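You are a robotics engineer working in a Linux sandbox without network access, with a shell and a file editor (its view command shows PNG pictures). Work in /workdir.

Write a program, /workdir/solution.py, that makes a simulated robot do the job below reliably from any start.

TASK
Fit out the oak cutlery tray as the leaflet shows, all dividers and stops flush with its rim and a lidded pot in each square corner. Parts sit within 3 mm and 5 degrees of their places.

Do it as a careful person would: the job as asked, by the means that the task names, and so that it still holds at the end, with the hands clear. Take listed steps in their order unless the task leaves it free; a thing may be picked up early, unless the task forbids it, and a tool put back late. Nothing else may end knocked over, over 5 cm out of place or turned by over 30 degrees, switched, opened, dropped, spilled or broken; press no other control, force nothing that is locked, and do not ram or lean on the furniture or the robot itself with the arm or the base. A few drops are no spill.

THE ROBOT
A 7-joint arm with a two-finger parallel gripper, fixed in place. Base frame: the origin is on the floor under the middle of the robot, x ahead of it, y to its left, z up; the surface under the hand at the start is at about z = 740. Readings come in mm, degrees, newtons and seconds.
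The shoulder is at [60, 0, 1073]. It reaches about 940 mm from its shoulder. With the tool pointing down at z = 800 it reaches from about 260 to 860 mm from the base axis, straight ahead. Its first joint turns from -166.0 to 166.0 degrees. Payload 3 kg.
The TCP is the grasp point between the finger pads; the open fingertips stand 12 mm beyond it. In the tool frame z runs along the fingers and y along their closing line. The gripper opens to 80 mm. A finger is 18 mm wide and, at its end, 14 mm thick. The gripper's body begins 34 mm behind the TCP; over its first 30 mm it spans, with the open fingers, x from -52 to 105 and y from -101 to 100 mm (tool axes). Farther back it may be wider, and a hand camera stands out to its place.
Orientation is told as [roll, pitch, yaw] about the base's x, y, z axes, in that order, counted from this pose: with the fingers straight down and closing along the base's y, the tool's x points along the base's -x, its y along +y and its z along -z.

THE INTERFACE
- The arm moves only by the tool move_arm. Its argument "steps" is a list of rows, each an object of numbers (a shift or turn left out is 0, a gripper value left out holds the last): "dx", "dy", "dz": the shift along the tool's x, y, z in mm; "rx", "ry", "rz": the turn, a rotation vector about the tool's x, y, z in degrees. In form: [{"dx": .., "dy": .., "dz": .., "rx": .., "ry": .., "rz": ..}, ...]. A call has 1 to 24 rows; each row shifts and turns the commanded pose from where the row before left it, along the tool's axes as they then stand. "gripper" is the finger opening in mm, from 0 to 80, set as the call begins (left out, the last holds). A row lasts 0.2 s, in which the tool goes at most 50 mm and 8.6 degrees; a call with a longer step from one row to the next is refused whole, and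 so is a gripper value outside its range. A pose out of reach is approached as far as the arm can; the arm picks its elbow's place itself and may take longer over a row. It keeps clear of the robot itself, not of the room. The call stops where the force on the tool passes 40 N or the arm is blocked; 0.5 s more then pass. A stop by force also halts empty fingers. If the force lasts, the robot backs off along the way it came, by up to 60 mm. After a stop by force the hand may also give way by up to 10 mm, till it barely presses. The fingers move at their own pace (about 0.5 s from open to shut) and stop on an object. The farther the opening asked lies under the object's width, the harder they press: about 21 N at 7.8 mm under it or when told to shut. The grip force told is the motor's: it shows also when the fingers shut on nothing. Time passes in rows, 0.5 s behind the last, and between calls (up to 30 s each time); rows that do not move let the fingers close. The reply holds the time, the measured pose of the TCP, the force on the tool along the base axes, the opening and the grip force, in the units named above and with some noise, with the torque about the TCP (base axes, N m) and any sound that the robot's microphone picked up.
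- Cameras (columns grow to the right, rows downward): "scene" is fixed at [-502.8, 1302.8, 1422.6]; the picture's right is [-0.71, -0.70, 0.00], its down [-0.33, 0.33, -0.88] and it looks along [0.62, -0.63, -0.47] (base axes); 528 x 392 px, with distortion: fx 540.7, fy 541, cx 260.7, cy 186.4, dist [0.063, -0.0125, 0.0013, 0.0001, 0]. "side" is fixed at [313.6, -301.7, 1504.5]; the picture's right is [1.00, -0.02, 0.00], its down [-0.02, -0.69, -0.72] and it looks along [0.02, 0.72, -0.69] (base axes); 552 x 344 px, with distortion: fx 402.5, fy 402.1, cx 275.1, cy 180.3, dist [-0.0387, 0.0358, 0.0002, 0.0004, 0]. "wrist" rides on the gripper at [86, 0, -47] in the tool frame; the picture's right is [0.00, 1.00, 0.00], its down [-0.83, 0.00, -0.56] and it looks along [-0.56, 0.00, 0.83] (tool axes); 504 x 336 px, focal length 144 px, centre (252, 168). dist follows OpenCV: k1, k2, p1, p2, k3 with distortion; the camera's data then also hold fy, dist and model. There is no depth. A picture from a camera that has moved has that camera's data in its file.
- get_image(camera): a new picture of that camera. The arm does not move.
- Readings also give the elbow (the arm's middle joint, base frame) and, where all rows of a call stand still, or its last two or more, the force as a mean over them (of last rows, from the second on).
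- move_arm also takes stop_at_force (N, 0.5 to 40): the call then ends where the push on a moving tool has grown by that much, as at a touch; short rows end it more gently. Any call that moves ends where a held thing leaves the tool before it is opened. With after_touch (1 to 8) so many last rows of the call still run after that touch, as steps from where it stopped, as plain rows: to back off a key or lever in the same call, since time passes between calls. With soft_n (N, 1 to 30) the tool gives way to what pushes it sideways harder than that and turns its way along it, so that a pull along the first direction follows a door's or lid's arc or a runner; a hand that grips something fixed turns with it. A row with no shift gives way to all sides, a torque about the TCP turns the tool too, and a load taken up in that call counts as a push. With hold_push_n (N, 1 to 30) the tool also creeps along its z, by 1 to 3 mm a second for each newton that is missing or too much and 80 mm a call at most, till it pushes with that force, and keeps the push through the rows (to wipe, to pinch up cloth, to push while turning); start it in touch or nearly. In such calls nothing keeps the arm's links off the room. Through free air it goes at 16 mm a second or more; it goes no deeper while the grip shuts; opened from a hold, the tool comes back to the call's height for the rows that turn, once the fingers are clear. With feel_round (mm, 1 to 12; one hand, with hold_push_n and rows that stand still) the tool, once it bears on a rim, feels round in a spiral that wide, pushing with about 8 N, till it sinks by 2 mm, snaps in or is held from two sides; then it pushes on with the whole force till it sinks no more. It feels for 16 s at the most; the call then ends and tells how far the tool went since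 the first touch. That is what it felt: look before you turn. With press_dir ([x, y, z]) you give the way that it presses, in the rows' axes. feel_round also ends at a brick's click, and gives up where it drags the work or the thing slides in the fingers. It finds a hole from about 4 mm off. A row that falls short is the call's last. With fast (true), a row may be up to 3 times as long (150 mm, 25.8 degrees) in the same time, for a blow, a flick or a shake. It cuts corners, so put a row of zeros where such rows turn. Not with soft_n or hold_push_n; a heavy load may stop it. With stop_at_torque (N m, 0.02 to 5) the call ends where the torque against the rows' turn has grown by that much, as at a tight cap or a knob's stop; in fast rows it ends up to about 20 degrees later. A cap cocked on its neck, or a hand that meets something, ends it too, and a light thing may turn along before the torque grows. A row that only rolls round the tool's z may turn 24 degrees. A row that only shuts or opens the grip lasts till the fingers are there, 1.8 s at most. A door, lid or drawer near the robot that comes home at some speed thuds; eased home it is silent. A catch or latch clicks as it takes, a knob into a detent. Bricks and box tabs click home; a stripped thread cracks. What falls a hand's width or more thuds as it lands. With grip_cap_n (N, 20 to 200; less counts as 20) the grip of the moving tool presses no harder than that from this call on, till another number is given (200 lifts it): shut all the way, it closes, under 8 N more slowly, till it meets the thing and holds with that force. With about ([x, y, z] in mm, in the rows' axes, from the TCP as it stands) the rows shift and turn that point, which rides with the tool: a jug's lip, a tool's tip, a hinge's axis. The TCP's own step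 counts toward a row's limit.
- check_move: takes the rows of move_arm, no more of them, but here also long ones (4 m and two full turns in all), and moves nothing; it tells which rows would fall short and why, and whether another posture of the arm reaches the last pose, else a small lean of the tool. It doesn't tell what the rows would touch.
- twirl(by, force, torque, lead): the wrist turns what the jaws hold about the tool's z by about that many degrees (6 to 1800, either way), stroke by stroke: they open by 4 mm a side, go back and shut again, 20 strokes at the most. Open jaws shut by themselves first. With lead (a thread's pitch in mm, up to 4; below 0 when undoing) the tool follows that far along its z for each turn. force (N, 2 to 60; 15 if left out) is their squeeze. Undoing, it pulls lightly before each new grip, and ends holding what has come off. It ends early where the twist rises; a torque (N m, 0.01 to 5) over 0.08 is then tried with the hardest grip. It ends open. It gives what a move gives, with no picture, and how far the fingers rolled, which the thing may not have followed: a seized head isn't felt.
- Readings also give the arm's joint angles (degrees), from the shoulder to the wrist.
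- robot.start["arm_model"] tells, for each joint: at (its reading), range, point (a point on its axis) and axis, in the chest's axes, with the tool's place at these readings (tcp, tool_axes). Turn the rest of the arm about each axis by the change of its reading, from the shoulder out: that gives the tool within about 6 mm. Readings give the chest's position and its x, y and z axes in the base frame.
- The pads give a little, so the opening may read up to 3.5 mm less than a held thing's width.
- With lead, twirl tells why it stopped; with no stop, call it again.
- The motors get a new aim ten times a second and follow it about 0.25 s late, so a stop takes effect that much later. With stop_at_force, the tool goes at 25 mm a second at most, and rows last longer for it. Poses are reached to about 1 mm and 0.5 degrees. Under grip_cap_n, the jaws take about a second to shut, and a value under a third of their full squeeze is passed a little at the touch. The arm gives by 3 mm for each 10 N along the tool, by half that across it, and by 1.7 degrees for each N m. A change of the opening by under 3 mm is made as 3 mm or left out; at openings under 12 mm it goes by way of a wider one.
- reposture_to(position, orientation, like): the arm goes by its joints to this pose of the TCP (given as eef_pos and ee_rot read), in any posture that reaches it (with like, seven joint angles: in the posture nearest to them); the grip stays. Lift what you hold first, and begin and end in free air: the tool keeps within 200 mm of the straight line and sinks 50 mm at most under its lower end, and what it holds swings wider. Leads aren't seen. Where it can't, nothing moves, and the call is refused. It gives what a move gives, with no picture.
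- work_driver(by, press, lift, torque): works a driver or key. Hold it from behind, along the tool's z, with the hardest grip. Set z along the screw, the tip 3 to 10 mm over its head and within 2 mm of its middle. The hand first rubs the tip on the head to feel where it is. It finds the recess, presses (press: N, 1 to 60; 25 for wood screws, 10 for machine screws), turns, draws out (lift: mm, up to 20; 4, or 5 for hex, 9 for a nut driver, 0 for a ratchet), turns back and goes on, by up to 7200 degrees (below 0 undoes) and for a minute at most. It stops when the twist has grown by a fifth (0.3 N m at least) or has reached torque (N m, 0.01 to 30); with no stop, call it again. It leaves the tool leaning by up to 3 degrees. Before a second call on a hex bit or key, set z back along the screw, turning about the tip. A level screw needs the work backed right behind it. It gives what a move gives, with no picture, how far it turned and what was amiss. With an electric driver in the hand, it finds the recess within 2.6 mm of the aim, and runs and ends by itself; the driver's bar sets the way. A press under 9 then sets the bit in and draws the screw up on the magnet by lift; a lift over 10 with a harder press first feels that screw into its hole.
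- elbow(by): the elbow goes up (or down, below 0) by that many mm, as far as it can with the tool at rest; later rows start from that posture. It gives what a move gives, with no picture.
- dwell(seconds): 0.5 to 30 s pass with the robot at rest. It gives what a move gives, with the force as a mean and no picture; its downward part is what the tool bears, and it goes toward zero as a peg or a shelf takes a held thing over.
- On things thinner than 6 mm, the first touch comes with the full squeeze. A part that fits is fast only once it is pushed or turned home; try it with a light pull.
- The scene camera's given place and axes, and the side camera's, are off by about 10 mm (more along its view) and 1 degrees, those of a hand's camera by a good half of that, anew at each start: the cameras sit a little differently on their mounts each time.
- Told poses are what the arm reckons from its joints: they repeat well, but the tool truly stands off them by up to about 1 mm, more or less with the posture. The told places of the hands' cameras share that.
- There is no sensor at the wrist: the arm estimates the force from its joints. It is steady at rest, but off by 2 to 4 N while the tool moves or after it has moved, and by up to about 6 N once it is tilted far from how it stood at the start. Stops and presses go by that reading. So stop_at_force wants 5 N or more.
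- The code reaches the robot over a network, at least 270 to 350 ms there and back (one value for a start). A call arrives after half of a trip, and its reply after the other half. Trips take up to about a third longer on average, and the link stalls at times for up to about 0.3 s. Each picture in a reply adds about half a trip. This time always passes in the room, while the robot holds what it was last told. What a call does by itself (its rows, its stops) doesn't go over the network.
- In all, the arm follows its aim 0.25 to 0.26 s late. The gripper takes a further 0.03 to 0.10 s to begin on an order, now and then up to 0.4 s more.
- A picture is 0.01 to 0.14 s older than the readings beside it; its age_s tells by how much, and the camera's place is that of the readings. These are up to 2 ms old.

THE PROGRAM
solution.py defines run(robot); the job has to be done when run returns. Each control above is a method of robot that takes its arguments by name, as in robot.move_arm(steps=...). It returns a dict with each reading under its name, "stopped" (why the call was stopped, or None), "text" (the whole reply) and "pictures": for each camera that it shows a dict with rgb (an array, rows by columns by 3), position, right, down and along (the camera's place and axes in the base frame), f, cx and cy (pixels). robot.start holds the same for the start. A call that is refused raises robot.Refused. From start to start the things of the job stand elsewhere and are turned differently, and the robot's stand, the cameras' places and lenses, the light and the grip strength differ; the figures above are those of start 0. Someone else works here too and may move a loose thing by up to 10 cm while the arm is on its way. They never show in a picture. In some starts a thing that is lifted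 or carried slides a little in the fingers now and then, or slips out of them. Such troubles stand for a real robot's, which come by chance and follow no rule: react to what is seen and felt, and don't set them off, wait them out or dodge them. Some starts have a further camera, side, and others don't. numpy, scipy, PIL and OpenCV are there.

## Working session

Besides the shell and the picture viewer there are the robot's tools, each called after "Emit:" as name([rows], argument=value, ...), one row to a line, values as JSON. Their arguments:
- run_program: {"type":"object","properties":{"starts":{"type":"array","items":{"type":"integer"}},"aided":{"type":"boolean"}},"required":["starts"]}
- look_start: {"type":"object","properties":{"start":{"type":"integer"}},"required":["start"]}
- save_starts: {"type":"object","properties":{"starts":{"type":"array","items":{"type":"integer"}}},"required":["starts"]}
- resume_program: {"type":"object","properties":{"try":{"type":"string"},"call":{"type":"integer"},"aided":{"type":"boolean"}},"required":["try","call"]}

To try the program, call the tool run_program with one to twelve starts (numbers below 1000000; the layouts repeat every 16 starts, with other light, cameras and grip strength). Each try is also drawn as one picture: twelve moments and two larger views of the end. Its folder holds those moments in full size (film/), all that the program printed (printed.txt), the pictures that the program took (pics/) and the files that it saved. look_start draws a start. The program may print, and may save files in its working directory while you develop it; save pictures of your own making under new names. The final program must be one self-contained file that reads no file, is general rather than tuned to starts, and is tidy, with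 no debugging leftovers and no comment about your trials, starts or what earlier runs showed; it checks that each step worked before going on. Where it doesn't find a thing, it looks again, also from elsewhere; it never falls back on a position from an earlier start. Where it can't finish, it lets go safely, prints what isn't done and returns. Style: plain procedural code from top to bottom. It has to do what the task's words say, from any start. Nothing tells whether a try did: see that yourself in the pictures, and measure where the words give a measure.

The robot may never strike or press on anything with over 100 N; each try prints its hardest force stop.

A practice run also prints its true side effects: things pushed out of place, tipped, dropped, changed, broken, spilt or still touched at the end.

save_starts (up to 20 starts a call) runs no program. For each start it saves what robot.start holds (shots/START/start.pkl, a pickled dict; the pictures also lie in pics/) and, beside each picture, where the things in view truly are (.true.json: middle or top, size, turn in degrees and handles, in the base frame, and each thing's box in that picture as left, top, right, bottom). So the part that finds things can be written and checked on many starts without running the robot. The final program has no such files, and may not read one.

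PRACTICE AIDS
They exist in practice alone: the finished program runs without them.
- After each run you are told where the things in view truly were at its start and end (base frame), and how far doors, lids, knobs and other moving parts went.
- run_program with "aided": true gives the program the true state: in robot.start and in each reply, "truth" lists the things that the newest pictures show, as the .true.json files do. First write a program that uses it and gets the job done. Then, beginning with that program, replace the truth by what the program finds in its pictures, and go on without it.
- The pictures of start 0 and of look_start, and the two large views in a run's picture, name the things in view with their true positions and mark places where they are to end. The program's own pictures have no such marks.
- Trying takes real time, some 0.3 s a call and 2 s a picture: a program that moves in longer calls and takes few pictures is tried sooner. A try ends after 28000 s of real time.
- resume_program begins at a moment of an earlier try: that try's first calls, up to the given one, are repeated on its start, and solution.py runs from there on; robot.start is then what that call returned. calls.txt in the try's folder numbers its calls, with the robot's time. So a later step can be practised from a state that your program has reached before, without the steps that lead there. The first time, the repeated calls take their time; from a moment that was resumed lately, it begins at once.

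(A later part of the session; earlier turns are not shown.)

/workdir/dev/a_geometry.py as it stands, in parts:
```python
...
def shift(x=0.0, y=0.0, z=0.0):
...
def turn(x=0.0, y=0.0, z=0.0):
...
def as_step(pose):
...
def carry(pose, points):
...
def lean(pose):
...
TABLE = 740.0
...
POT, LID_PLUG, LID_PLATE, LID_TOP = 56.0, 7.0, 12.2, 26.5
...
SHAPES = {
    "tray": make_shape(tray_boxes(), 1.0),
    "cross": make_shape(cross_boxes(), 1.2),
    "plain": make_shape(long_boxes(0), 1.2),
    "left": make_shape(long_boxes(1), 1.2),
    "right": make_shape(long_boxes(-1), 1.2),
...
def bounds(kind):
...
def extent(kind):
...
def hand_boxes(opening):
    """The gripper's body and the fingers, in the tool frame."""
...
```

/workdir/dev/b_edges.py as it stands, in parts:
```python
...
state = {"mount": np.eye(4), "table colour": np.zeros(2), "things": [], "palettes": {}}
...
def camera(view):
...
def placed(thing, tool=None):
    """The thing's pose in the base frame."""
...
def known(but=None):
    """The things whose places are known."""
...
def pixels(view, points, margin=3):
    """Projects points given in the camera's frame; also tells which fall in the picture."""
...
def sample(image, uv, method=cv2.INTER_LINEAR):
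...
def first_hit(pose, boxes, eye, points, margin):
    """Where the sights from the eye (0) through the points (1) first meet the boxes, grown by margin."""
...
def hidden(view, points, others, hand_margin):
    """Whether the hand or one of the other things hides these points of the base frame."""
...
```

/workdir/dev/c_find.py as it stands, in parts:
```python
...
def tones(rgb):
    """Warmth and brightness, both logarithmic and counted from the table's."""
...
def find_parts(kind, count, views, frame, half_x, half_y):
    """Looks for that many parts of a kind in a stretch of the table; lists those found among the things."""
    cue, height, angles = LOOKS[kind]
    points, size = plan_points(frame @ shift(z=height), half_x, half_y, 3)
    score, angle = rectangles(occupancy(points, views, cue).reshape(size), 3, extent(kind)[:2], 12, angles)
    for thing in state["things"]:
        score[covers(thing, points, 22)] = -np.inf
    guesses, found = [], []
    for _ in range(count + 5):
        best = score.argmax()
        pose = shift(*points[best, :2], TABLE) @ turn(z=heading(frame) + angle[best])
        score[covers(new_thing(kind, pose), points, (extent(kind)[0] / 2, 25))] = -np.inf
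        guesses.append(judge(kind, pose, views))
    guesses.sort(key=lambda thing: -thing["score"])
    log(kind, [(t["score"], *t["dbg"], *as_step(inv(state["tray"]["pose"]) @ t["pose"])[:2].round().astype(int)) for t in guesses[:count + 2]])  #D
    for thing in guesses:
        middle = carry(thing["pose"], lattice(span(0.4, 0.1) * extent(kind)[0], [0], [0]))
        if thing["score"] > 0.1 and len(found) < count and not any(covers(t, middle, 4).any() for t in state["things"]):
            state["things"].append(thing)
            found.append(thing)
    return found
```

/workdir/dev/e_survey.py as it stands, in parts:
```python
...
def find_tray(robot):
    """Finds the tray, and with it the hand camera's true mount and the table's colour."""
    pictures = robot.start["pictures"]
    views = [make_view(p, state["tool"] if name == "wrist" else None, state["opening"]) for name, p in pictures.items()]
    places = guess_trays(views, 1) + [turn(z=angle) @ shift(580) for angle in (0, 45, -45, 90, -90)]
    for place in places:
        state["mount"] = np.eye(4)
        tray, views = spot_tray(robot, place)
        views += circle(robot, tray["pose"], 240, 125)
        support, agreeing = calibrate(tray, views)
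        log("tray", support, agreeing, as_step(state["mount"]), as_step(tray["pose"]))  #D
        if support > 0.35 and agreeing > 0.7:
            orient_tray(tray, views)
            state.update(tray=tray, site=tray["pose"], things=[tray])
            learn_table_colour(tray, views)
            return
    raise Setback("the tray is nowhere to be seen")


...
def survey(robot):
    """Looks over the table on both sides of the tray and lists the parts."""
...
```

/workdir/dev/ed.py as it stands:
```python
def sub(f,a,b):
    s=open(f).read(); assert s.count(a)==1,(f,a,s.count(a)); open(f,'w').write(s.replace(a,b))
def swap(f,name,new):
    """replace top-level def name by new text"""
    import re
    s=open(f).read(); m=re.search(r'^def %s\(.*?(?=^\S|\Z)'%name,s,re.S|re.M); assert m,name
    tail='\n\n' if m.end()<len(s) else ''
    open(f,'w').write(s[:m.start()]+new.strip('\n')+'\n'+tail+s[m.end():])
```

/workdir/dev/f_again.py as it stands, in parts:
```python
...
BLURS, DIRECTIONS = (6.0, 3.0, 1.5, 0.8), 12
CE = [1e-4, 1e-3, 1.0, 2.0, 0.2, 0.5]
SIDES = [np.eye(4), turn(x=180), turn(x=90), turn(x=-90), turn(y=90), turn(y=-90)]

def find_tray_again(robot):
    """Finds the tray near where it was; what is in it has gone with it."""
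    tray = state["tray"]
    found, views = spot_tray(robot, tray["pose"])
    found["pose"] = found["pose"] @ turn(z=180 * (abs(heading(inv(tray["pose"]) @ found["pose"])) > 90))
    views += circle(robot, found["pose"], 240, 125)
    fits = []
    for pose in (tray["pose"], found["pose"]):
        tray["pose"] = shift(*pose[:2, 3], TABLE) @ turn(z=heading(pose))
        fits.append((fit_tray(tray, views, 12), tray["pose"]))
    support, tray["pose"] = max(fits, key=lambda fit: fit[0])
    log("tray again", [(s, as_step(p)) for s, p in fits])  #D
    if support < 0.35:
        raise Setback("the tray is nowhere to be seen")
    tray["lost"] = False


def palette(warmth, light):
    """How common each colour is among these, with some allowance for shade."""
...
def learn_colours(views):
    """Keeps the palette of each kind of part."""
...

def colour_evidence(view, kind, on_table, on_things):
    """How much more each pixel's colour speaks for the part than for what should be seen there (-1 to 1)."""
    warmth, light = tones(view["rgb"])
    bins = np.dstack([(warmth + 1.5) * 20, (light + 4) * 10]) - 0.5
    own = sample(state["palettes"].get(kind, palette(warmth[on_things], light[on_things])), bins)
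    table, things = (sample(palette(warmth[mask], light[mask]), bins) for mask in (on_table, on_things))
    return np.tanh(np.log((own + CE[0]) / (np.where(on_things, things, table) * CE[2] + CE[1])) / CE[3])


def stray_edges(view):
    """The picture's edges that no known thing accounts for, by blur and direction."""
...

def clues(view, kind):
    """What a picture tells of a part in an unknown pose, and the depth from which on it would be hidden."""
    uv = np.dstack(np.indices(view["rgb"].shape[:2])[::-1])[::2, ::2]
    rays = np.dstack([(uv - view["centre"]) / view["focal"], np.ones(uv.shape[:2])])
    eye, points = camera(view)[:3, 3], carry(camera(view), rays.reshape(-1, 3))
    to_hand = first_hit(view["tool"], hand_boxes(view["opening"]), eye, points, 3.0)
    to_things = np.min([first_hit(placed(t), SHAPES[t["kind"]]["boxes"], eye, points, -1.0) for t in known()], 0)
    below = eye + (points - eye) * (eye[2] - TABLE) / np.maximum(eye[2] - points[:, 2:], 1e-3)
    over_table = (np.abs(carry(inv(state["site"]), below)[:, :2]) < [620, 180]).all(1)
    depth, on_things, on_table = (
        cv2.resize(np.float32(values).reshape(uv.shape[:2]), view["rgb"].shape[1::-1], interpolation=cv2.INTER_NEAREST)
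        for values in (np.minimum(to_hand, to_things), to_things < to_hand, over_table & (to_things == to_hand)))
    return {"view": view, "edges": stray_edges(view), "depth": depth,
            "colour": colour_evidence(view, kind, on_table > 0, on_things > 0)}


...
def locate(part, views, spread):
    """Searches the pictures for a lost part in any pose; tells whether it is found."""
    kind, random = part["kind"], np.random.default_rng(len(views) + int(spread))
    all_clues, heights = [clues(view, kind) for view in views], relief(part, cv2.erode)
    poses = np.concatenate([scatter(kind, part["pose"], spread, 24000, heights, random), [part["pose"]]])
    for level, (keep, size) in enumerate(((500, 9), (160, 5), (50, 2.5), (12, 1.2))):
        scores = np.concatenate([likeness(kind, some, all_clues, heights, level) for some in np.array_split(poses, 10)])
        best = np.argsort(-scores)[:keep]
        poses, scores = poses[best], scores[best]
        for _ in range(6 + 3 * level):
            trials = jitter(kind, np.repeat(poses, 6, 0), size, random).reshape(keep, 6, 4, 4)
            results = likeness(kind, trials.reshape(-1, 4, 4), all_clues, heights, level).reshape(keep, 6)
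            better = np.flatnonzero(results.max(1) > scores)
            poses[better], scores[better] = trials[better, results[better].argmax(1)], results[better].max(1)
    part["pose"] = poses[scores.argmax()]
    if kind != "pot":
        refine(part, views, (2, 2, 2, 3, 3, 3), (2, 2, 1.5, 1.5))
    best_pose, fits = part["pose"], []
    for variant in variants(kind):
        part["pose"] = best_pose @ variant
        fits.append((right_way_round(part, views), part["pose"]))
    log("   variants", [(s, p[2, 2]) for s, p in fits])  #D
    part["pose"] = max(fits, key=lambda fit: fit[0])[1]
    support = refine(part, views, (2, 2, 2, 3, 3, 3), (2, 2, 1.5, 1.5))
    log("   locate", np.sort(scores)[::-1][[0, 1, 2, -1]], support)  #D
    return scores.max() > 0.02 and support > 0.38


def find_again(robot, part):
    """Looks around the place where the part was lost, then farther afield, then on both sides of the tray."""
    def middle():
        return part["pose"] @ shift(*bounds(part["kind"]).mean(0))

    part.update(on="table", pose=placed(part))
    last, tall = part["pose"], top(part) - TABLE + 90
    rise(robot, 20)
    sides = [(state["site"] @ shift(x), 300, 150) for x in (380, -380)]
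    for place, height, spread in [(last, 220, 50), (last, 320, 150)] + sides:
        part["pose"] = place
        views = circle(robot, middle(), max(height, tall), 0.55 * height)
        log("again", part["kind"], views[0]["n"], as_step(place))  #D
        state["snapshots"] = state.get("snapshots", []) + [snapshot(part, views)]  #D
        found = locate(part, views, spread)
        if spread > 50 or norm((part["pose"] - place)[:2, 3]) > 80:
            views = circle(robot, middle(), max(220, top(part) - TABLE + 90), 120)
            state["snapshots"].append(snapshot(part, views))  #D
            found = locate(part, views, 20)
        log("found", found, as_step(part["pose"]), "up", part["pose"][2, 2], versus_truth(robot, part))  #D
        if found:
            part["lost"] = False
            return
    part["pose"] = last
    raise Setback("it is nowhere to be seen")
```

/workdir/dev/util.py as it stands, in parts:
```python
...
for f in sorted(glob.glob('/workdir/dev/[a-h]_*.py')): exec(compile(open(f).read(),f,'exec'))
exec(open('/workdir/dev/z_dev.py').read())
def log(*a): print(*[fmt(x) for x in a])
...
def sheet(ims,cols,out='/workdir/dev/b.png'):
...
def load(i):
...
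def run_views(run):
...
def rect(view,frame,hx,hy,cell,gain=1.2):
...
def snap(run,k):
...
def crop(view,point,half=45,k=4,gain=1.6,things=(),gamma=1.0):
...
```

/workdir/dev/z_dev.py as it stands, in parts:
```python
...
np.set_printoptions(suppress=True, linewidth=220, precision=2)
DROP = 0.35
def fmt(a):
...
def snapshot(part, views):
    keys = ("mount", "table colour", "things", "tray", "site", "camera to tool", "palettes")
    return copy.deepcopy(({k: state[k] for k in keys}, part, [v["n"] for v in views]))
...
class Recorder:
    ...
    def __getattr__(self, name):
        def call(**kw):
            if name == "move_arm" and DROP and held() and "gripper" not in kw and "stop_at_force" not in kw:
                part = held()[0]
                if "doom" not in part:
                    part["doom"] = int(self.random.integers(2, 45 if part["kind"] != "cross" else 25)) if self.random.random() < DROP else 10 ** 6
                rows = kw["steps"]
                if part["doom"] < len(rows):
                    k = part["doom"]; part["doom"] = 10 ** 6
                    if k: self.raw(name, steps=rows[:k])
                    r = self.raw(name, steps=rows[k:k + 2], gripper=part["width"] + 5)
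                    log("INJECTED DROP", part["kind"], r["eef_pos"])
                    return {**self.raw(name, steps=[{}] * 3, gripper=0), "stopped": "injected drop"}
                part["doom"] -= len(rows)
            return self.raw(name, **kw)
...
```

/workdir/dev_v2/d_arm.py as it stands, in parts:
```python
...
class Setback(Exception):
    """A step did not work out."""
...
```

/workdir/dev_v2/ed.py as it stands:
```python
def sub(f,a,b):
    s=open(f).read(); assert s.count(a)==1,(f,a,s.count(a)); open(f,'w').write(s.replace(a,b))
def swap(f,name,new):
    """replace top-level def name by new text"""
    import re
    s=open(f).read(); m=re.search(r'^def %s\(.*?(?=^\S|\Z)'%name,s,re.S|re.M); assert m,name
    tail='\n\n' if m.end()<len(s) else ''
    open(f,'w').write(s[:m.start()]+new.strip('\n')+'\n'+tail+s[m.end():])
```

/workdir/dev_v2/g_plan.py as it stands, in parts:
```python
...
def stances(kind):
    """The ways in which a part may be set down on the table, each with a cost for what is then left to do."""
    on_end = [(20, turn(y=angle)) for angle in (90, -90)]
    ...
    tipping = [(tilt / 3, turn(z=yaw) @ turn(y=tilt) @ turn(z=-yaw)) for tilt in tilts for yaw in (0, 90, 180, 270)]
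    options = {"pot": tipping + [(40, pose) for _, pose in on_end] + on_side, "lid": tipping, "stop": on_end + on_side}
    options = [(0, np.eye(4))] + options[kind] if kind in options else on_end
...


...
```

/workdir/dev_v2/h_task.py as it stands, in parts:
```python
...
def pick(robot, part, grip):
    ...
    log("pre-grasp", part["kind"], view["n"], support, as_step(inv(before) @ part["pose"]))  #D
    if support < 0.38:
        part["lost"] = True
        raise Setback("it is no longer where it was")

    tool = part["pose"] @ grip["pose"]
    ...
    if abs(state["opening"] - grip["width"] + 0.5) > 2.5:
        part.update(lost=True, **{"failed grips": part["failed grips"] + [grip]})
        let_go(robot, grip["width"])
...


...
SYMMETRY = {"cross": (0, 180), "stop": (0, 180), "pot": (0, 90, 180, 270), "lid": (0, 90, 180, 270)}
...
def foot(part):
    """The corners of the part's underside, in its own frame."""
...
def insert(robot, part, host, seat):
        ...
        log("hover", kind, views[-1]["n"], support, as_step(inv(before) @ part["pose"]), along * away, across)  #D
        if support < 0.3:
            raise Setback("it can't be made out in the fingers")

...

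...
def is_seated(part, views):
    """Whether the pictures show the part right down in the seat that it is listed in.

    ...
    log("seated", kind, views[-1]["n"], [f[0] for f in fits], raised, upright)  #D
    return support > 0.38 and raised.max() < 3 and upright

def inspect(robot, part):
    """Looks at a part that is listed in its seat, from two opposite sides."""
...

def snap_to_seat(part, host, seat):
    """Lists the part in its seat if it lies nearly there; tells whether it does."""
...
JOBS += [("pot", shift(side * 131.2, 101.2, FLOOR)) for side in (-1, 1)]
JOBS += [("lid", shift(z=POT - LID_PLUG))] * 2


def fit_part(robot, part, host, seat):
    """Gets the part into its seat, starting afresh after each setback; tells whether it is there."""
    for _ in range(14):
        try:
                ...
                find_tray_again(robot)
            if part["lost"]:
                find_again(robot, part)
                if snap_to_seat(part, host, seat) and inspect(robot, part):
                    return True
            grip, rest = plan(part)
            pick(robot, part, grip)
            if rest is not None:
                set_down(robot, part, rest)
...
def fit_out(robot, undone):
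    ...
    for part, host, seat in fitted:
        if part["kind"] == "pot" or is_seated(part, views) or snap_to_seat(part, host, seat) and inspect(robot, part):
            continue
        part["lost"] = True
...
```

View /workdir/dev/b.png

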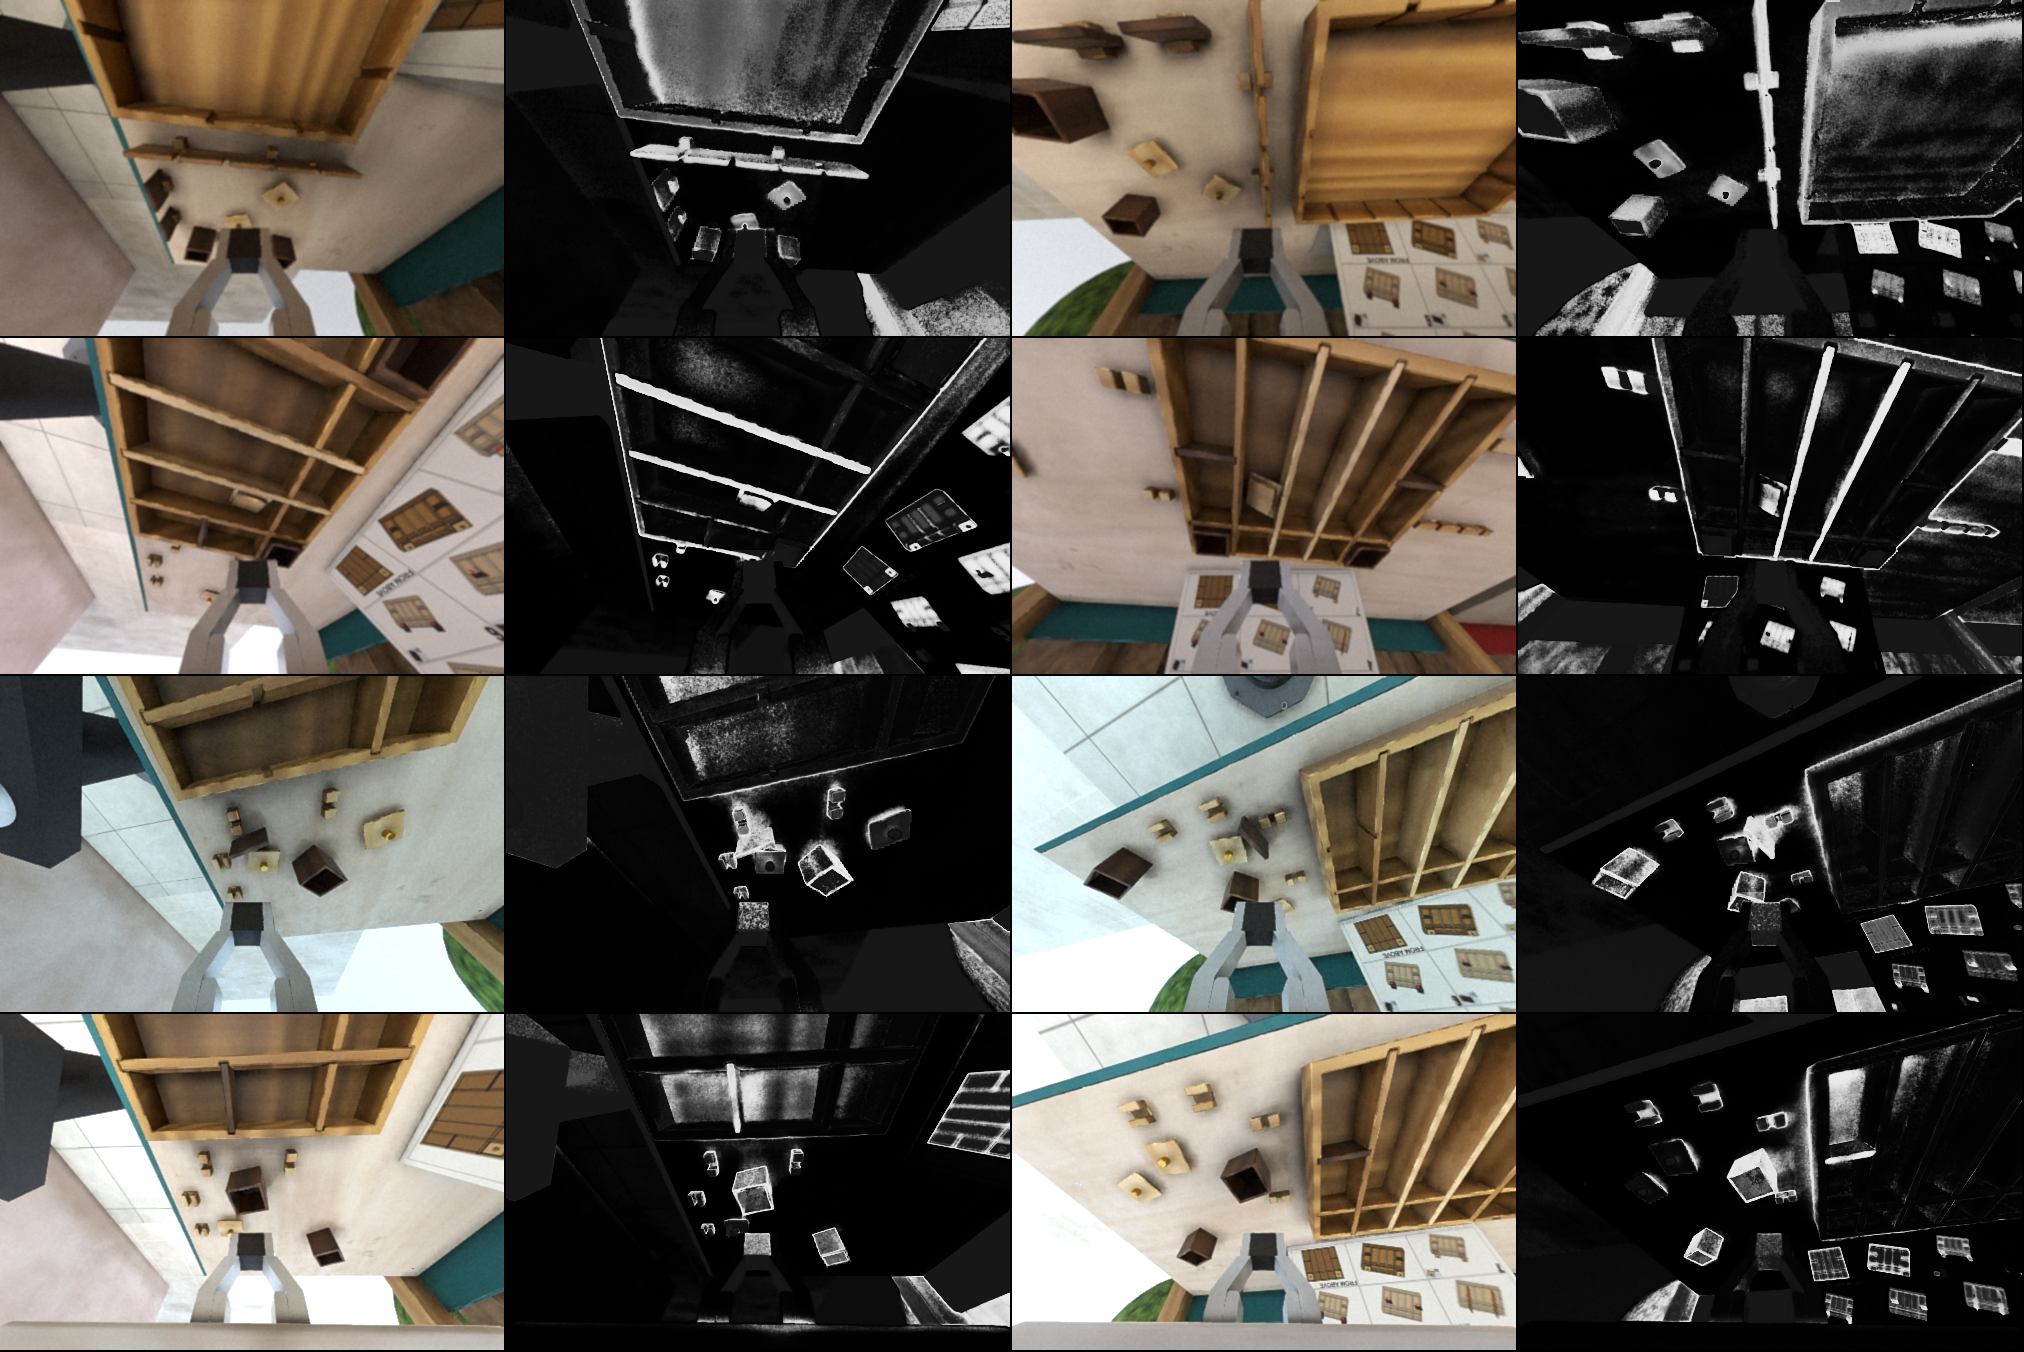

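```bash
cd /workdir/dev; python3 - <<'E'
from ed import *
swap('f_again.py','colour_evidence','''
def colour_evidence(view, kind, labels):
    """How much more each pixel's colour speaks for the part than for what should be seen there (-1 to 1).

    labels tell the pixels of the known things apart; 0 is the table, and -1 what lies beyond it.
    """
    warmth, light = tones(view["rgb"])
    bins, usual = np.dstack([(warmth + 1.5) * 20, (light + 4) * 10]) - 0.5, np.zeros(labels.shape)
    for label in np.unique(labels):
        same = labels == max(label, 0)
        usual[labels == label] = sample(palette(warmth[same], light[same]), bins[labels == label])
    own = sample(state["palettes"][kind], bins) if kind in state["palettes"] else CE[1]
    return np.tanh(np.log((own + CE[0]) / (usual * CE[2] + CE[1])) / CE[3])
''')
swap('f_again.py','clues','''
def clues(view, kind):
    """What a picture tells of a part in an unknown pose, and the depth from which on it would be hidden."""
    uv = np.dstack(np.indices(view["rgb"].shape[:2])[::-1])[::2, ::2]
    rays = np.dstack([(uv - view["centre"]) / view["focal"], np.ones(uv.shape[:2])])
    eye, points = camera(view)[:3, 3], carry(camera(view), rays.reshape(-1, 3))
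    hits = [first_hit(placed(thing), SHAPES[thing["kind"]]["boxes"], eye, points, -0.5) for thing in known()]
    hits = np.array([np.full(len(points), 1e6), first_hit(view["tool"], hand_boxes(view["opening"]), eye, points, 3.0), *hits])
    below = eye + (points - eye) * (eye[2] - TABLE) / np.maximum(eye[2] - points[:, 2:], 1e-3)
    beyond = (np.abs(carry(inv(state["site"]), below)[:, :2]) > [620, 180]).any(1) & (hits.argmin(0) == 0)
    depth, labels = (cv2.resize(np.float32(values).reshape(uv.shape[:2]), view["rgb"].shape[1::-1], interpolation=cv2.INTER_NEAREST)
                     for values in (hits.min(0), hits.argmin(0) - beyond))
    return {"view": view, "depth": depth, "edges": stray_edges(view), "colour": colour_evidence(view, kind, labels)}
''')
E
cat > cases.py <<'E'
exec(open('util.py').read())
import os
NM={"cross":"cross","stop":"stop","pot":"walnut pot","lid":"lid","plain":"plain div","left":"housed","right":"housed"}
os.makedirs('cases',exist_ok=True)
for a in sys.argv[1:]:
  for d in sorted(glob.glob(f'/workdir/runs/{a}*')):
    run=d.split('/')[-1]
    if not os.path.exists(d+'/snapshots.pkl'): continue
    S=pickle.load(open(d+'/snapshots.pkl','rb'))
    if not S: continue
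    start,calls=pickle.load(open(d+'/calls.pkl','rb')); V=run_views(run); done=[]; pal=None
    for k,(st,part,ns) in enumerate(S):
        if not part['lost']: continue
        state.update(st)
        T={(t['name'],tuple(t['centre'])):t for n in ns for t in calls[V[n]['call']-1][2].get('truth') or [] if NM[part['kind']] in t['name']}
        mids=[carry(placed(t),bounds(t['kind']).mean(0)) for t in known()]
        T=[t for t in T.values() if min(norm(np.array(t['centre'])-m) for m in mids)>12]
        if len(T)!=1: continue
        t=T[0]; c=np.array(t['centre']); eye=np.mean([camera(V[n])[:3,3] for n in ns],0)
        if norm((c-part['pose'][:3,3])[:2])>170 or norm((c-eye)[:2])>190 or any(kk==part['kind'] and norm(c-x)<6 for kk,x in done): continue
        done.append((part['kind'],c))
        if 'palettes' not in st:
            if pal is None:
                things,sv=pickle.load(open(d+'/survey.pkl','rb'))
                state.update(things=things,tray=things[0],palettes={}); learn_colours([V[n] for n in sv]); pal=state['palettes']; pal['right']=pal['left']
            st['palettes']=pal
        pickle.dump((st,part,[V[n] for n in ns],t),open(f'cases/{run}_{k}.pkl','wb'))
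        print(run,k,part['kind'],c-carry(inv(np.eye(4)),[0,0,0]),t['tilt'])
E
python3 cases.py 013 014 015 | wc -l
cat > bench.py <<'E'
exec(open('util.py').read())
import time,os
from multiprocessing import Pool
out=[]
def log(*a): out.append(' '.join(fmt(x) for x in a))
if 'CE' in os.environ: CE[:]=eval(os.environ['CE'])
def one(f):
    out.clear(); st,part,views,t=pickle.load(open(f,'rb')); state.update(st); t0=time.time()
    cl=float(re.findall(r'c\d+ tray ([0-9.]+)',open('/workdir/runs/'+f.split('/')[-1].rsplit('_',1)[0]+'/dev.txt').read())[-1]); state['least support']=0.62*cl
    s=locate(part,views,50)
    e=carry(part['pose'],bounds(part['kind']).mean(0))-t['centre']
    tilt=np.degrees(np.arccos(np.clip(part['pose'][2,2],-1,1)))
    return f"{'ok ' if norm(e)<4.5 else 'BAD'} {f[6:-4]:16s} {part['kind']:5s} {int(s)} {out[-1][10:]} /{cl} e={norm(e):.1f} tilt {tilt:.0f}/{t['tilt']} {time.time()-t0:.0f}s"
if __name__=='__main__':
    jobs=[f for a in sys.argv[1:] or [''] for f in sorted(glob.glob(f'cases/*{a}*.pkl'))]
    with Pool(2) as P:
        for l in P.imap(one,jobs): print(l,flush=True)
E
OMP_NUM_THREADS=1 timeout 560 python3 bench.py
```

```text
57
ok  013_start0_0     left  1 [0.31 0.31 0.31 0.30] 0.61 /0.59 e=0.6 tilt 0/0 5s
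ok  013_start0_1     lid   1 [0.31 0.31 0.31 0.30] 0.57 /0.59 e=1.3 tilt 3/0 5s
ok  013_start1_0     stop  1 [0.30 0.30 0.30 0.29] 0.53 /0.49 e=1.1 tilt 8/8 5s
ok  013_start1_3     pot   1 [0.30 0.29 0.29 0.28] 0.49 /0.49 e=0.9 tilt 91/90 5s
ok  013_start1_4     pot   1 [0.34 0.33 0.33 0.32] 0.53 /0.49 e=1.1 tilt 91/90 5s
ok  013_start1_5     pot   1 [0.28 0.27 0.27 0.26] 0.46 /0.49 e=0.9 tilt 1/0 5s
ok  013_start1_7     pot   1 [0.09 0.09 0.08 -0.01] 0.43 /0.49 e=0.4 tilt 179/90 5s
ok  013_start2_0     cross 1 [0.14 0.14 0.14 0.12] 0.53 /0.54 e=0.3 tilt 0/0 5s
BAD 013_start2_1     cross 0 [0.06 0.05 0.05 0.04] 0.26 /0.54 e=40.8 tilt 34/0 5s
ok  013_start2_2     left  1 [0.30 0.30 0.30 0.29] 0.55 /0.54 e=1.7 tilt 0/0 5s
ok  013_start2_3     pot   1 [0.14 0.14 0.12 0.05] 0.51 /0.54 e=2.3 tilt 2/0 5s
ok  013_start2_5     pot   1 [0.10 0.10 0.10 0.03] 0.49 /0.54 e=1.3 tilt 2/0 5s
BAD 013_start4_0     lid   0 [0.05 0.04 0.04 0.03] 0.29 /0.63 e=115.1 tilt 112/0 5s
ok  013_start5_0     left  1 [0.30 0.30 0.29 0.28] 0.57 /0.55 e=0.7 tilt 0/0 5s
ok  013_start5_1     right 1 [0.31 0.31 0.31 0.30] 0.58 /0.55 e=0.3 tilt 0/0 5s
ok  013_start5_2     stop  1 [0.34 0.34 0.33 0.32] 0.62 /0.55 e=0.8 tilt 1/0 5s
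ok  013_start5_3     lid   1 [0.25 0.24 0.24 0.23] 0.45 /0.55 e=0.4 tilt 36/34 5s
ok  013_start7_0     lid   1 [0.31 0.31 0.31 0.30] 0.56 /0.61 e=1.1 tilt 2/0 5s
ok  014_start12_0    plain 1 [0.18 0.18 0.18 0.15] 0.49 /0.49 e=4.3 tilt 170/0 5s
ok  014_start12_3    plain 1 [0.17 0.17 0.17 0.16] 0.51 /0.49 e=0.9 tilt 10/10 5s
ok  014_start12_4    plain 1 [0.21 0.21 0.20 0.19] 0.50 /0.49 e=4.5 tilt 1/0 5s
ok  014_start14_0    plain 1 [0.27 0.27 0.27 0.26] 0.49 /0.5 e=0.7 tilt 0/0 5s
ok  014_start14_27   right 1 [0.26 0.26 0.26 0.25] 0.47 /0.5 e=0.8 tilt 0/0 5s
ok  014_start15_0    lid   1 [0.25 0.25 0.24 0.22] 0.54 /0.53 e=1.8 tilt 50/51 5s
ok  014_start15_1    lid   1 [0.30 0.30 0.30 0.29] 0.55 /0.53 e=1.2 tilt 1/0 5s
ok  014_start15_2    lid   1 [0.20 0.19 0.19 0.16] 0.59 /0.53 e=1.7 tilt 47/47 5s
ok  014_start6_0     plain 1 [0.32 0.32 0.32 0.31] 0.67 /0.68 e=0.5 tilt 0/0 5s
ok  014_start6_1     right 1 [0.19 0.18 0.18 0.15] 0.75 /0.68 e=1.1 tilt 0/0 5s
ok  014_start8_0     cross 1 [0.12 0.12 0.12 0.11] 0.64 /0.61 e=0.4 tilt 0/0 5s
ok  014_start8_1     cross 1 [0.29 0.28 0.27 0.26] 0.56 /0.61 e=0.5 tilt 90/90 5s
ok  014_start8_6     cross 1 [0.10 0.10 0.10 0.09] 0.50 /0.61 e=3.0 tilt 90/90 4s
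ok  014_start9_0     cross 1 [0.10 0.10 0.09 0.08] 0.60 /0.61 e=0.6 tilt 0/0 5s
ok  014_start9_10    right 1 [0.18 0.18 0.18 0.16] 0.59 /0.61 e=0.2 tilt 9/10 5s
ok  014_start9_11    stop  1 [0.36 0.36 0.35 0.35] 0.61 /0.61 e=0.8 tilt 0/0 5s
ok  014_start9_7     plain 1 [0.25 0.25 0.25 0.22] 0.72 /0.61 e=0.8 tilt 0/0 5s
ok  014_start9_8     plain 1 [0.23 0.23 0.23 0.20] 0.70 /0.61 e=1.1 tilt 10/10 5s
ok  014_start9_9     right 1 [0.15 0.15 0.15 0.12] 0.61 /0.61 e=0.8 tilt 0/0 5s
ok  015_start12_0    cross 1 [0.22 0.22 0.22 0.21] 0.44 /0.49 e=0.9 tilt 10/10 5s
ok  015_start14_0    cross 1 [0.21 0.21 0.20 0.19] 0.52 /0.5 e=0.9 tilt 25/25 5s
ok  015_start14_1    right 1 [0.26 0.26 0.26 0.25] 0.48 /0.5 e=0.5 tilt 0/0 5s
ok  015_start14_2    right 1 [0.27 0.27 0.27 0.26] 0.52 /0.5 e=0.6 tilt 5/5 5s
ok  015_start14_4    pot   1 [0.30 0.30 0.30 0.28] 0.53 /0.5 e=0.6 tilt 1/0 5s
ok  015_start14_6    pot   1 [0.31 0.31 0.31 0.29] 0.48 /0.5 e=0.5 tilt 1/0 5s
ok  015_start14_7    lid   1 [0.11 0.11 0.11 0.07] 0.51 /0.5 e=0.7 tilt 145/145 5s
ok  015_start3_0     stop  1 [0.35 0.34 0.34 0.34] 0.75 /0.66 e=0.9 tilt 1/0 5s
ok  015_start6_0     right 1 [0.29 0.29 0.29 0.26] 0.71 /0.68 e=0.7 tilt 0/0 5s
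ok  015_start6_1     stop  1 [0.14 0.13 0.13 0.03] 0.68 /0.68 e=1.6 tilt 1/0 5s
ok  015_start6_2     pot   1 [0.34 0.34 0.34 0.33] 0.70 /0.68 e=0.6 tilt 0/0 4s
ok  015_start6_3     lid   1 [0.31 0.31 0.31 0.30] 0.58 /0.68 e=1.7 tilt 3/0 5s
ok  015_start8_0     cross 1 [0.14 0.14 0.14 0.13] 0.61 /0.61 e=0.9 tilt 0/0 5s
ok  015_start8_1     plain 1 [0.20 0.20 0.20 0.18] 0.64 /0.61 e=0.9 tilt 91/90 5s
ok  015_start8_2     pot   1 [0.36 0.35 0.35 0.34] 0.65 /0.61 e=0.7 tilt 1/0 5s
ok  015_start8_3     pot   1 [0.37 0.36 0.36 0.35] 0.64 /0.61 e=0.9 tilt 1/0 5s
ok  015_start9_0     cross 1 [0.12 0.11 0.11 0.10] 0.60 /0.6 e=1.0 tilt 0/0 5s
ok  015_start9_1     plain 1 [0.25 0.24 0.24 0.21] 0.69 /0.6 e=0.1 tilt 9/9 5s
ok  015_start9_2     stop  1 [0.36 0.36 0.36 0.35] 0.61 /0.6 e=0.5 tilt 0/0 5s
ok  015_start9_3     lid   1 [0.32 0.32 0.32 0.32] 0.58 /0.6 e=1.3 tilt 4/0 5s
```

```bash
cd /workdir/dev; cat > show.py <<'E'
exec(open('util.py').read())
ims=[]
for c in sys.argv[1:]:
    st,part,views,t=pickle.load(open(f'cases/{c}.pkl','rb')); state.update(st); state['least support']=0.3
    print(c,t['centre'],t['yaw'],t['tilt'],'prior',as_step(part['pose']))
    locate(part,views,50)
    h=80 if extent(part['kind'])[0]>100 else 40
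    ims+=[crop(v,t['centre'],half=h,k=240//h,gain=1.3,things=[part]) for v in views]
sheet(ims,4)
E
python3 show.py 013_start2_1 013_start4_0 014_start12_0 013_start1_7
```

```text
013_start2_1 [405.0, 618.0, 768.0] 135.0 0 prior [405.61 616.84 745.91   0.03  -0.92 -45.26]
   variants [[-0.03 -0.82] [0.03 0.82] [0.03 0.82] [-0.03 -0.82]]
   locate [0.06 0.05 0.05 0.04] 0.26
013_start4_0 [733.0, -406.0, 808.0] -46.0 0 prior [ 733.8  -405.53  795.84   -1.59   -3.69  -45.77]
   variants [[0.50 -0.38] [0.36 0.38]]
   locate [0.05 0.04 0.04 0.03] 0.29
014_start12_0 [334.0, 593.0, 768.0] -45.0 0 prior [334.77 592.15 794.75   0.14  -0.18  45.06]
   variants [[0.00 0.99] [0.00 -0.99] [0.03 -0.99] [-0.03 0.99]]
   locate [0.18 0.18 0.18 0.15] 0.49
013_start1_7 [757.0, 183.0, 774.0] 101.0 90 prior [757.04 182.13 756.3    7.98  -6.01  -0.38]
   variants [[-0.12 1.00] [0.50 -1.00] [0.50 -0.04] [0.50 0.04] [0.50 0.01] [0.50 -0.01]]
   locate [0.09 0.09 0.08 -0.01] 0.43
```

View /workdir/dev/b.png

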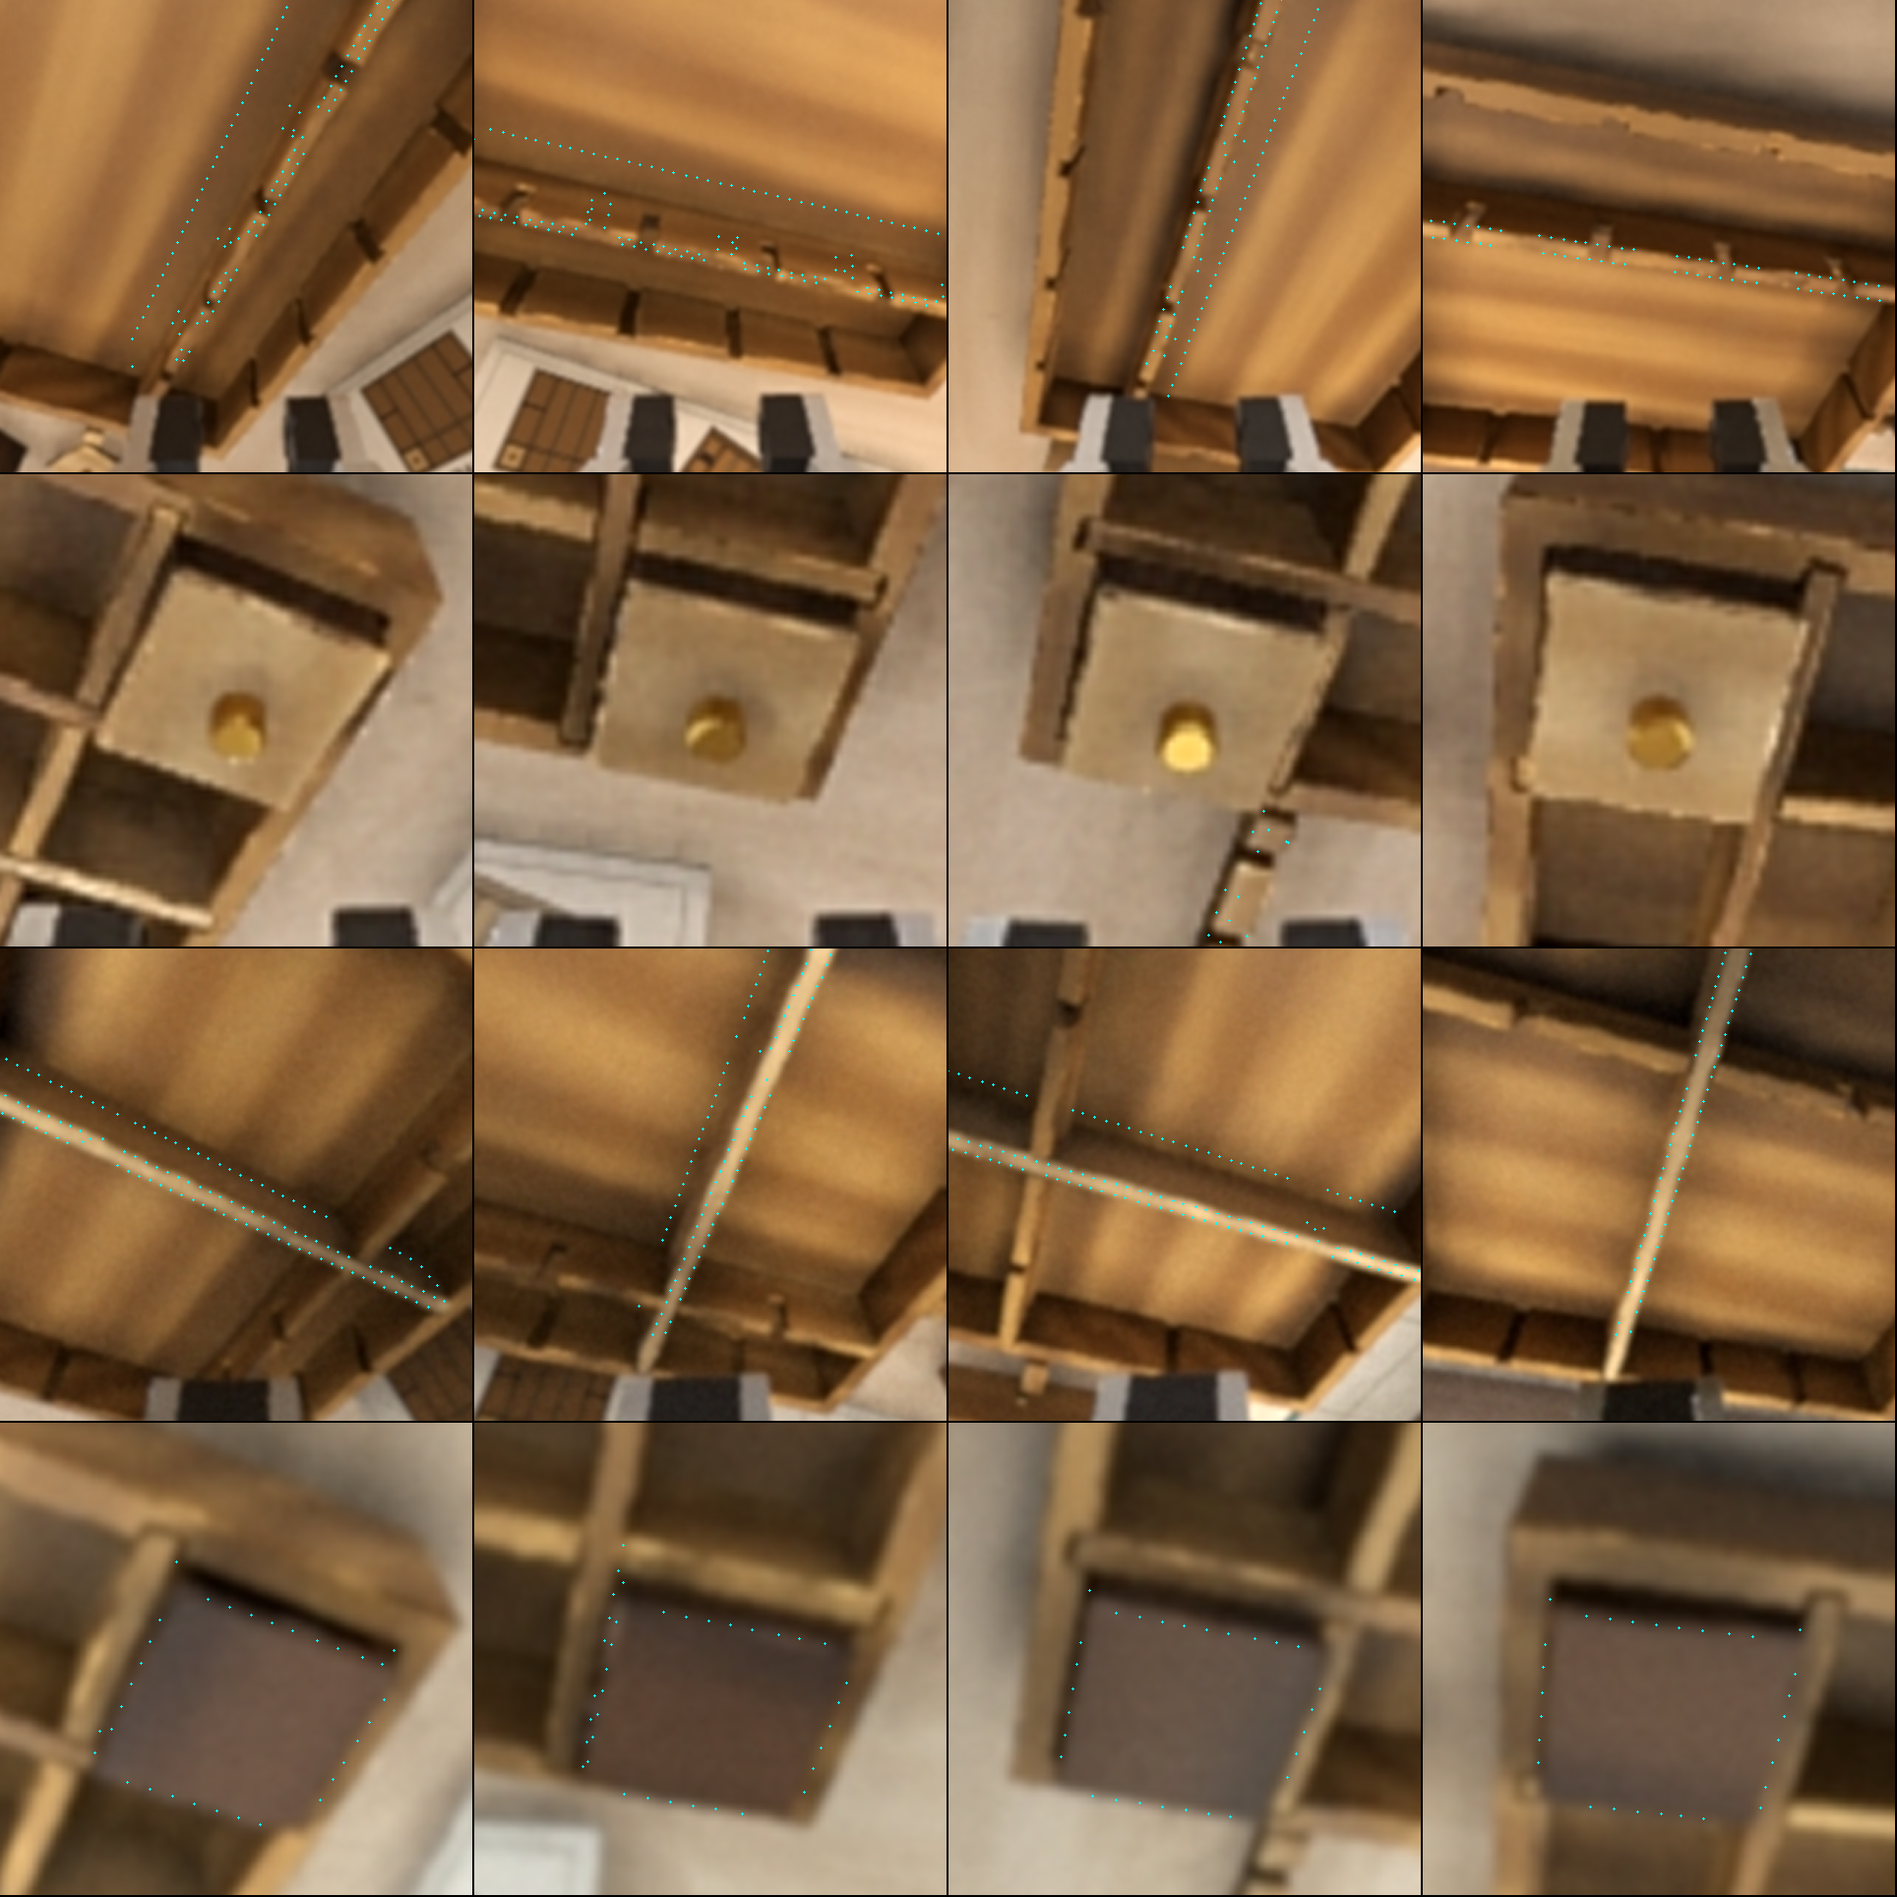

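```bash
cd /workdir/dev; python3 - <<'E'
from ed import *
import re
s=open('f_again.py').read()
s=s.replace('CE = [1e-4, 1e-3, 1.0, 2.0, 0.2, 0.5]\n','').replace('CE[0]','1e-4').replace(' * CE[2]','').replace('CE[1]','1e-3').replace('CE[3]','2').replace('CE[4]','0.2').replace('CE[5]','0.5')
s=s.replace('return scores.max() > 0.02 and support > 0.38','return scores.max() > 0.04 and support > state["least support"]')
s=s.replace('''    if support < 0.35:
        raise Setback("the tray is nowhere''','''    if support < state["least support"]:
        raise Setback("the tray is nowhere''')
s=s.replace('''        if found:
            part["lost"] = False
            return
''','''        if found:
            if norm((part["pose"] - last)[:3, 3]) > 10:
                part["failed grips"] = []
            part["lost"] = False
            return
''')
open('f_again.py','w').write(s)
sub('e_survey.py','state.update(tray=tray, site=tray["pose"], things=[tray])','state.update({"tray": tray, "site": tray["pose"], "things": [tray], "least support": 0.64 * support})')
sub('c_find.py','thing["score"] > 0.1 and','thing["score"] > 0.06 and')
sub('z_dev.py','"palettes")','"palettes", "least support")')
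sub('h_task.py','''    if support < 0.38:
        part["lost"] = True
        raise Setback("it is no longer where it was")
''','''    if support < state["least support"]:
        part.update({"pose": before, "lost": True, "failed grips": part["failed grips"] + [grip]})
        raise Setback("it is no longer where it was")
''')
sub('h_task.py','''        part.update(lost=True, **{"failed grips": part["failed grips"] + [grip]})''','''        part.update({"lost": True, "failed grips": part["failed grips"] + [grip]})''')
sub('h_task.py','''    if support < 0.38:
        tray["lost"] = True''','''    if support < state["least support"]:
        tray["lost"] = True''')
sub('h_task.py','if support < 0.3:','if support < 0.8 * state["least support"]:')
sub('h_task.py','return support > 0.38 and raised','return support > 1.1 * state["least support"] and raised')
swap('h_task.py','snap_to_seat','''
def has_got_in(robot, part, host, seat, slack):
    """Whether a part that was last known within `slack` of its seat turns out to sit in it."""
    for angle in SYMMETRY.get(part["kind"], (0,)):
        pose, before = placed(host) @ seat @ turn(z=angle), dict(part)
        if np.abs(carry(placed(part), foot(part)) - carry(pose, foot(part)))[:, :2].max() < slack and lean(placed(part)) < 20:
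            part.update(on="tray", pose=inv(state["tray"]["pose"]) @ pose, lost=False)
            if inspect(robot, part):
                return True
            part.update(before)
    return False
''')
sub('h_task.py','''            if part["lost"]:
                find_again(robot, part)
                if snap_to_seat(part, host, seat) and inspect(robot, part):
                    return True
''','''            if part["lost"]:
                if has_got_in(robot, part, host, seat, 25):
                    return True
                find_again(robot, part)
                if has_got_in(robot, part, host, seat, 8):
                    return True
''')
sub('h_task.py','''is_seated(part, views) or snap_to_seat(part, host, seat) and inspect(robot, part):
            continue''','''is_seated(part, views) or has_got_in(robot, part, host, seat, 25):
            continue''')
sub('h_task.py','for _ in range(14):','for _ in range(TRIES):')
sub('h_task.py','JOBS += [("lid", shift(z=POT - LID_PLUG))] * 2\n','JOBS += [("lid", shift(z=POT - LID_PLUG))] * 2\nTRIES = 16\n')
sub('g_plan.py','''"lid": tipping,''','''"lid": tipping + [(40, turn(y=180))],''')
sub('z_dev.py','DROP = 0.35','DROP = {"cross": 0.3, "plain": 0.2, "left": 0.3, "right": 0.3, "stop": 0.6, "pot": 0.6, "lid": 0.6}\nTRIES = 9')
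sub('z_dev.py','''part["doom"] = int(self.random.integers(2, 45 if part["kind"] != "cross" else 25)) if self.random.random() < DROP else 10 ** 6''',
'''part["doom"] = int(self.random.integers(4, 45 if part["kind"] != "cross" else 25)) if self.random.random() < DROP.get(part["kind"], 0) else 10 ** 6''')
E
grep -n "in_front\|def rise" -A0 *.py | head -3; cat > t.py <<'E'
exec(open('util.py').read())
# top views of the racks and holders
run='015_start9'
part,views,V=snap(run,3)
things,sv=pickle.load(open(f'/workdir/runs/{run}/survey.pkl','rb'))
for t in things: print(t['kind'],as_step(inv(state['site'])@t['pose']))
ims=[]
late=[v for v in V if v['n']>70]
def best(frame):
    c=frame[:3,3]
    ok=[v for v in late if v['opening']<30 and pixels(v,carry(inv(camera(v)),[c]),40)[1][0] and not hidden(v,c[None],[],15)[0]]
    ok.sort(key=lambda v:norm((camera(v)[:3,3]-c)*[2.5,2.5,1]))
    return ok[0]
for t,hx,hy in ((things[1],110,40),(things[8],110,40),(things[2],110,110)):
    fr=t['pose']@shift(z=12); v=best(fr); print(v['n'],carry(inv(fr),camera(v)[:3,3]))
    ims.append(rect(v,fr,hx,hy,0.25))
sheet(ims,2)
E
python3 t.py
```

```text
d_arm.py:55:def rise(robot, height, pace=20.0, **options):
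--
d_arm.py:116:def in_front(tool):
tray [-0.  0.  0.  0.  0.  0.]
cross [224.87  16.07   5.23   0.23   0.26  89.98]
plain [-225.    -12.      4.92    0.07   -0.02   89.93]
left [-271.65  -12.33    4.64   -0.01    0.01   89.96]
plain [-365.06  -12.31    4.22    0.19    0.13   89.99]
left [-318.65  -12.18    4.6     0.39    0.44   89.88]
pot [337.35  31.54   0.39   0.1   -0.    41.78]
pot [509.09 -98.98   0.37  -0.07   0.31  19.75]
stop [ 394.61 -135.55    4.27   -0.5    -0.03    0.25]
stop [ 299.62 -135.44    4.06   -0.38    0.03   -0.14]
lid [315.55 -59.44   0.64   0.1    0.07  78.04]
lid [288.39 139.61   0.99  -0.35  -0.06  16.08]
97 [-51.16  11.6   94.07]
129 [-76.2   -7.77  97.72]
86 [  68.8  -107.07  161.98]
```

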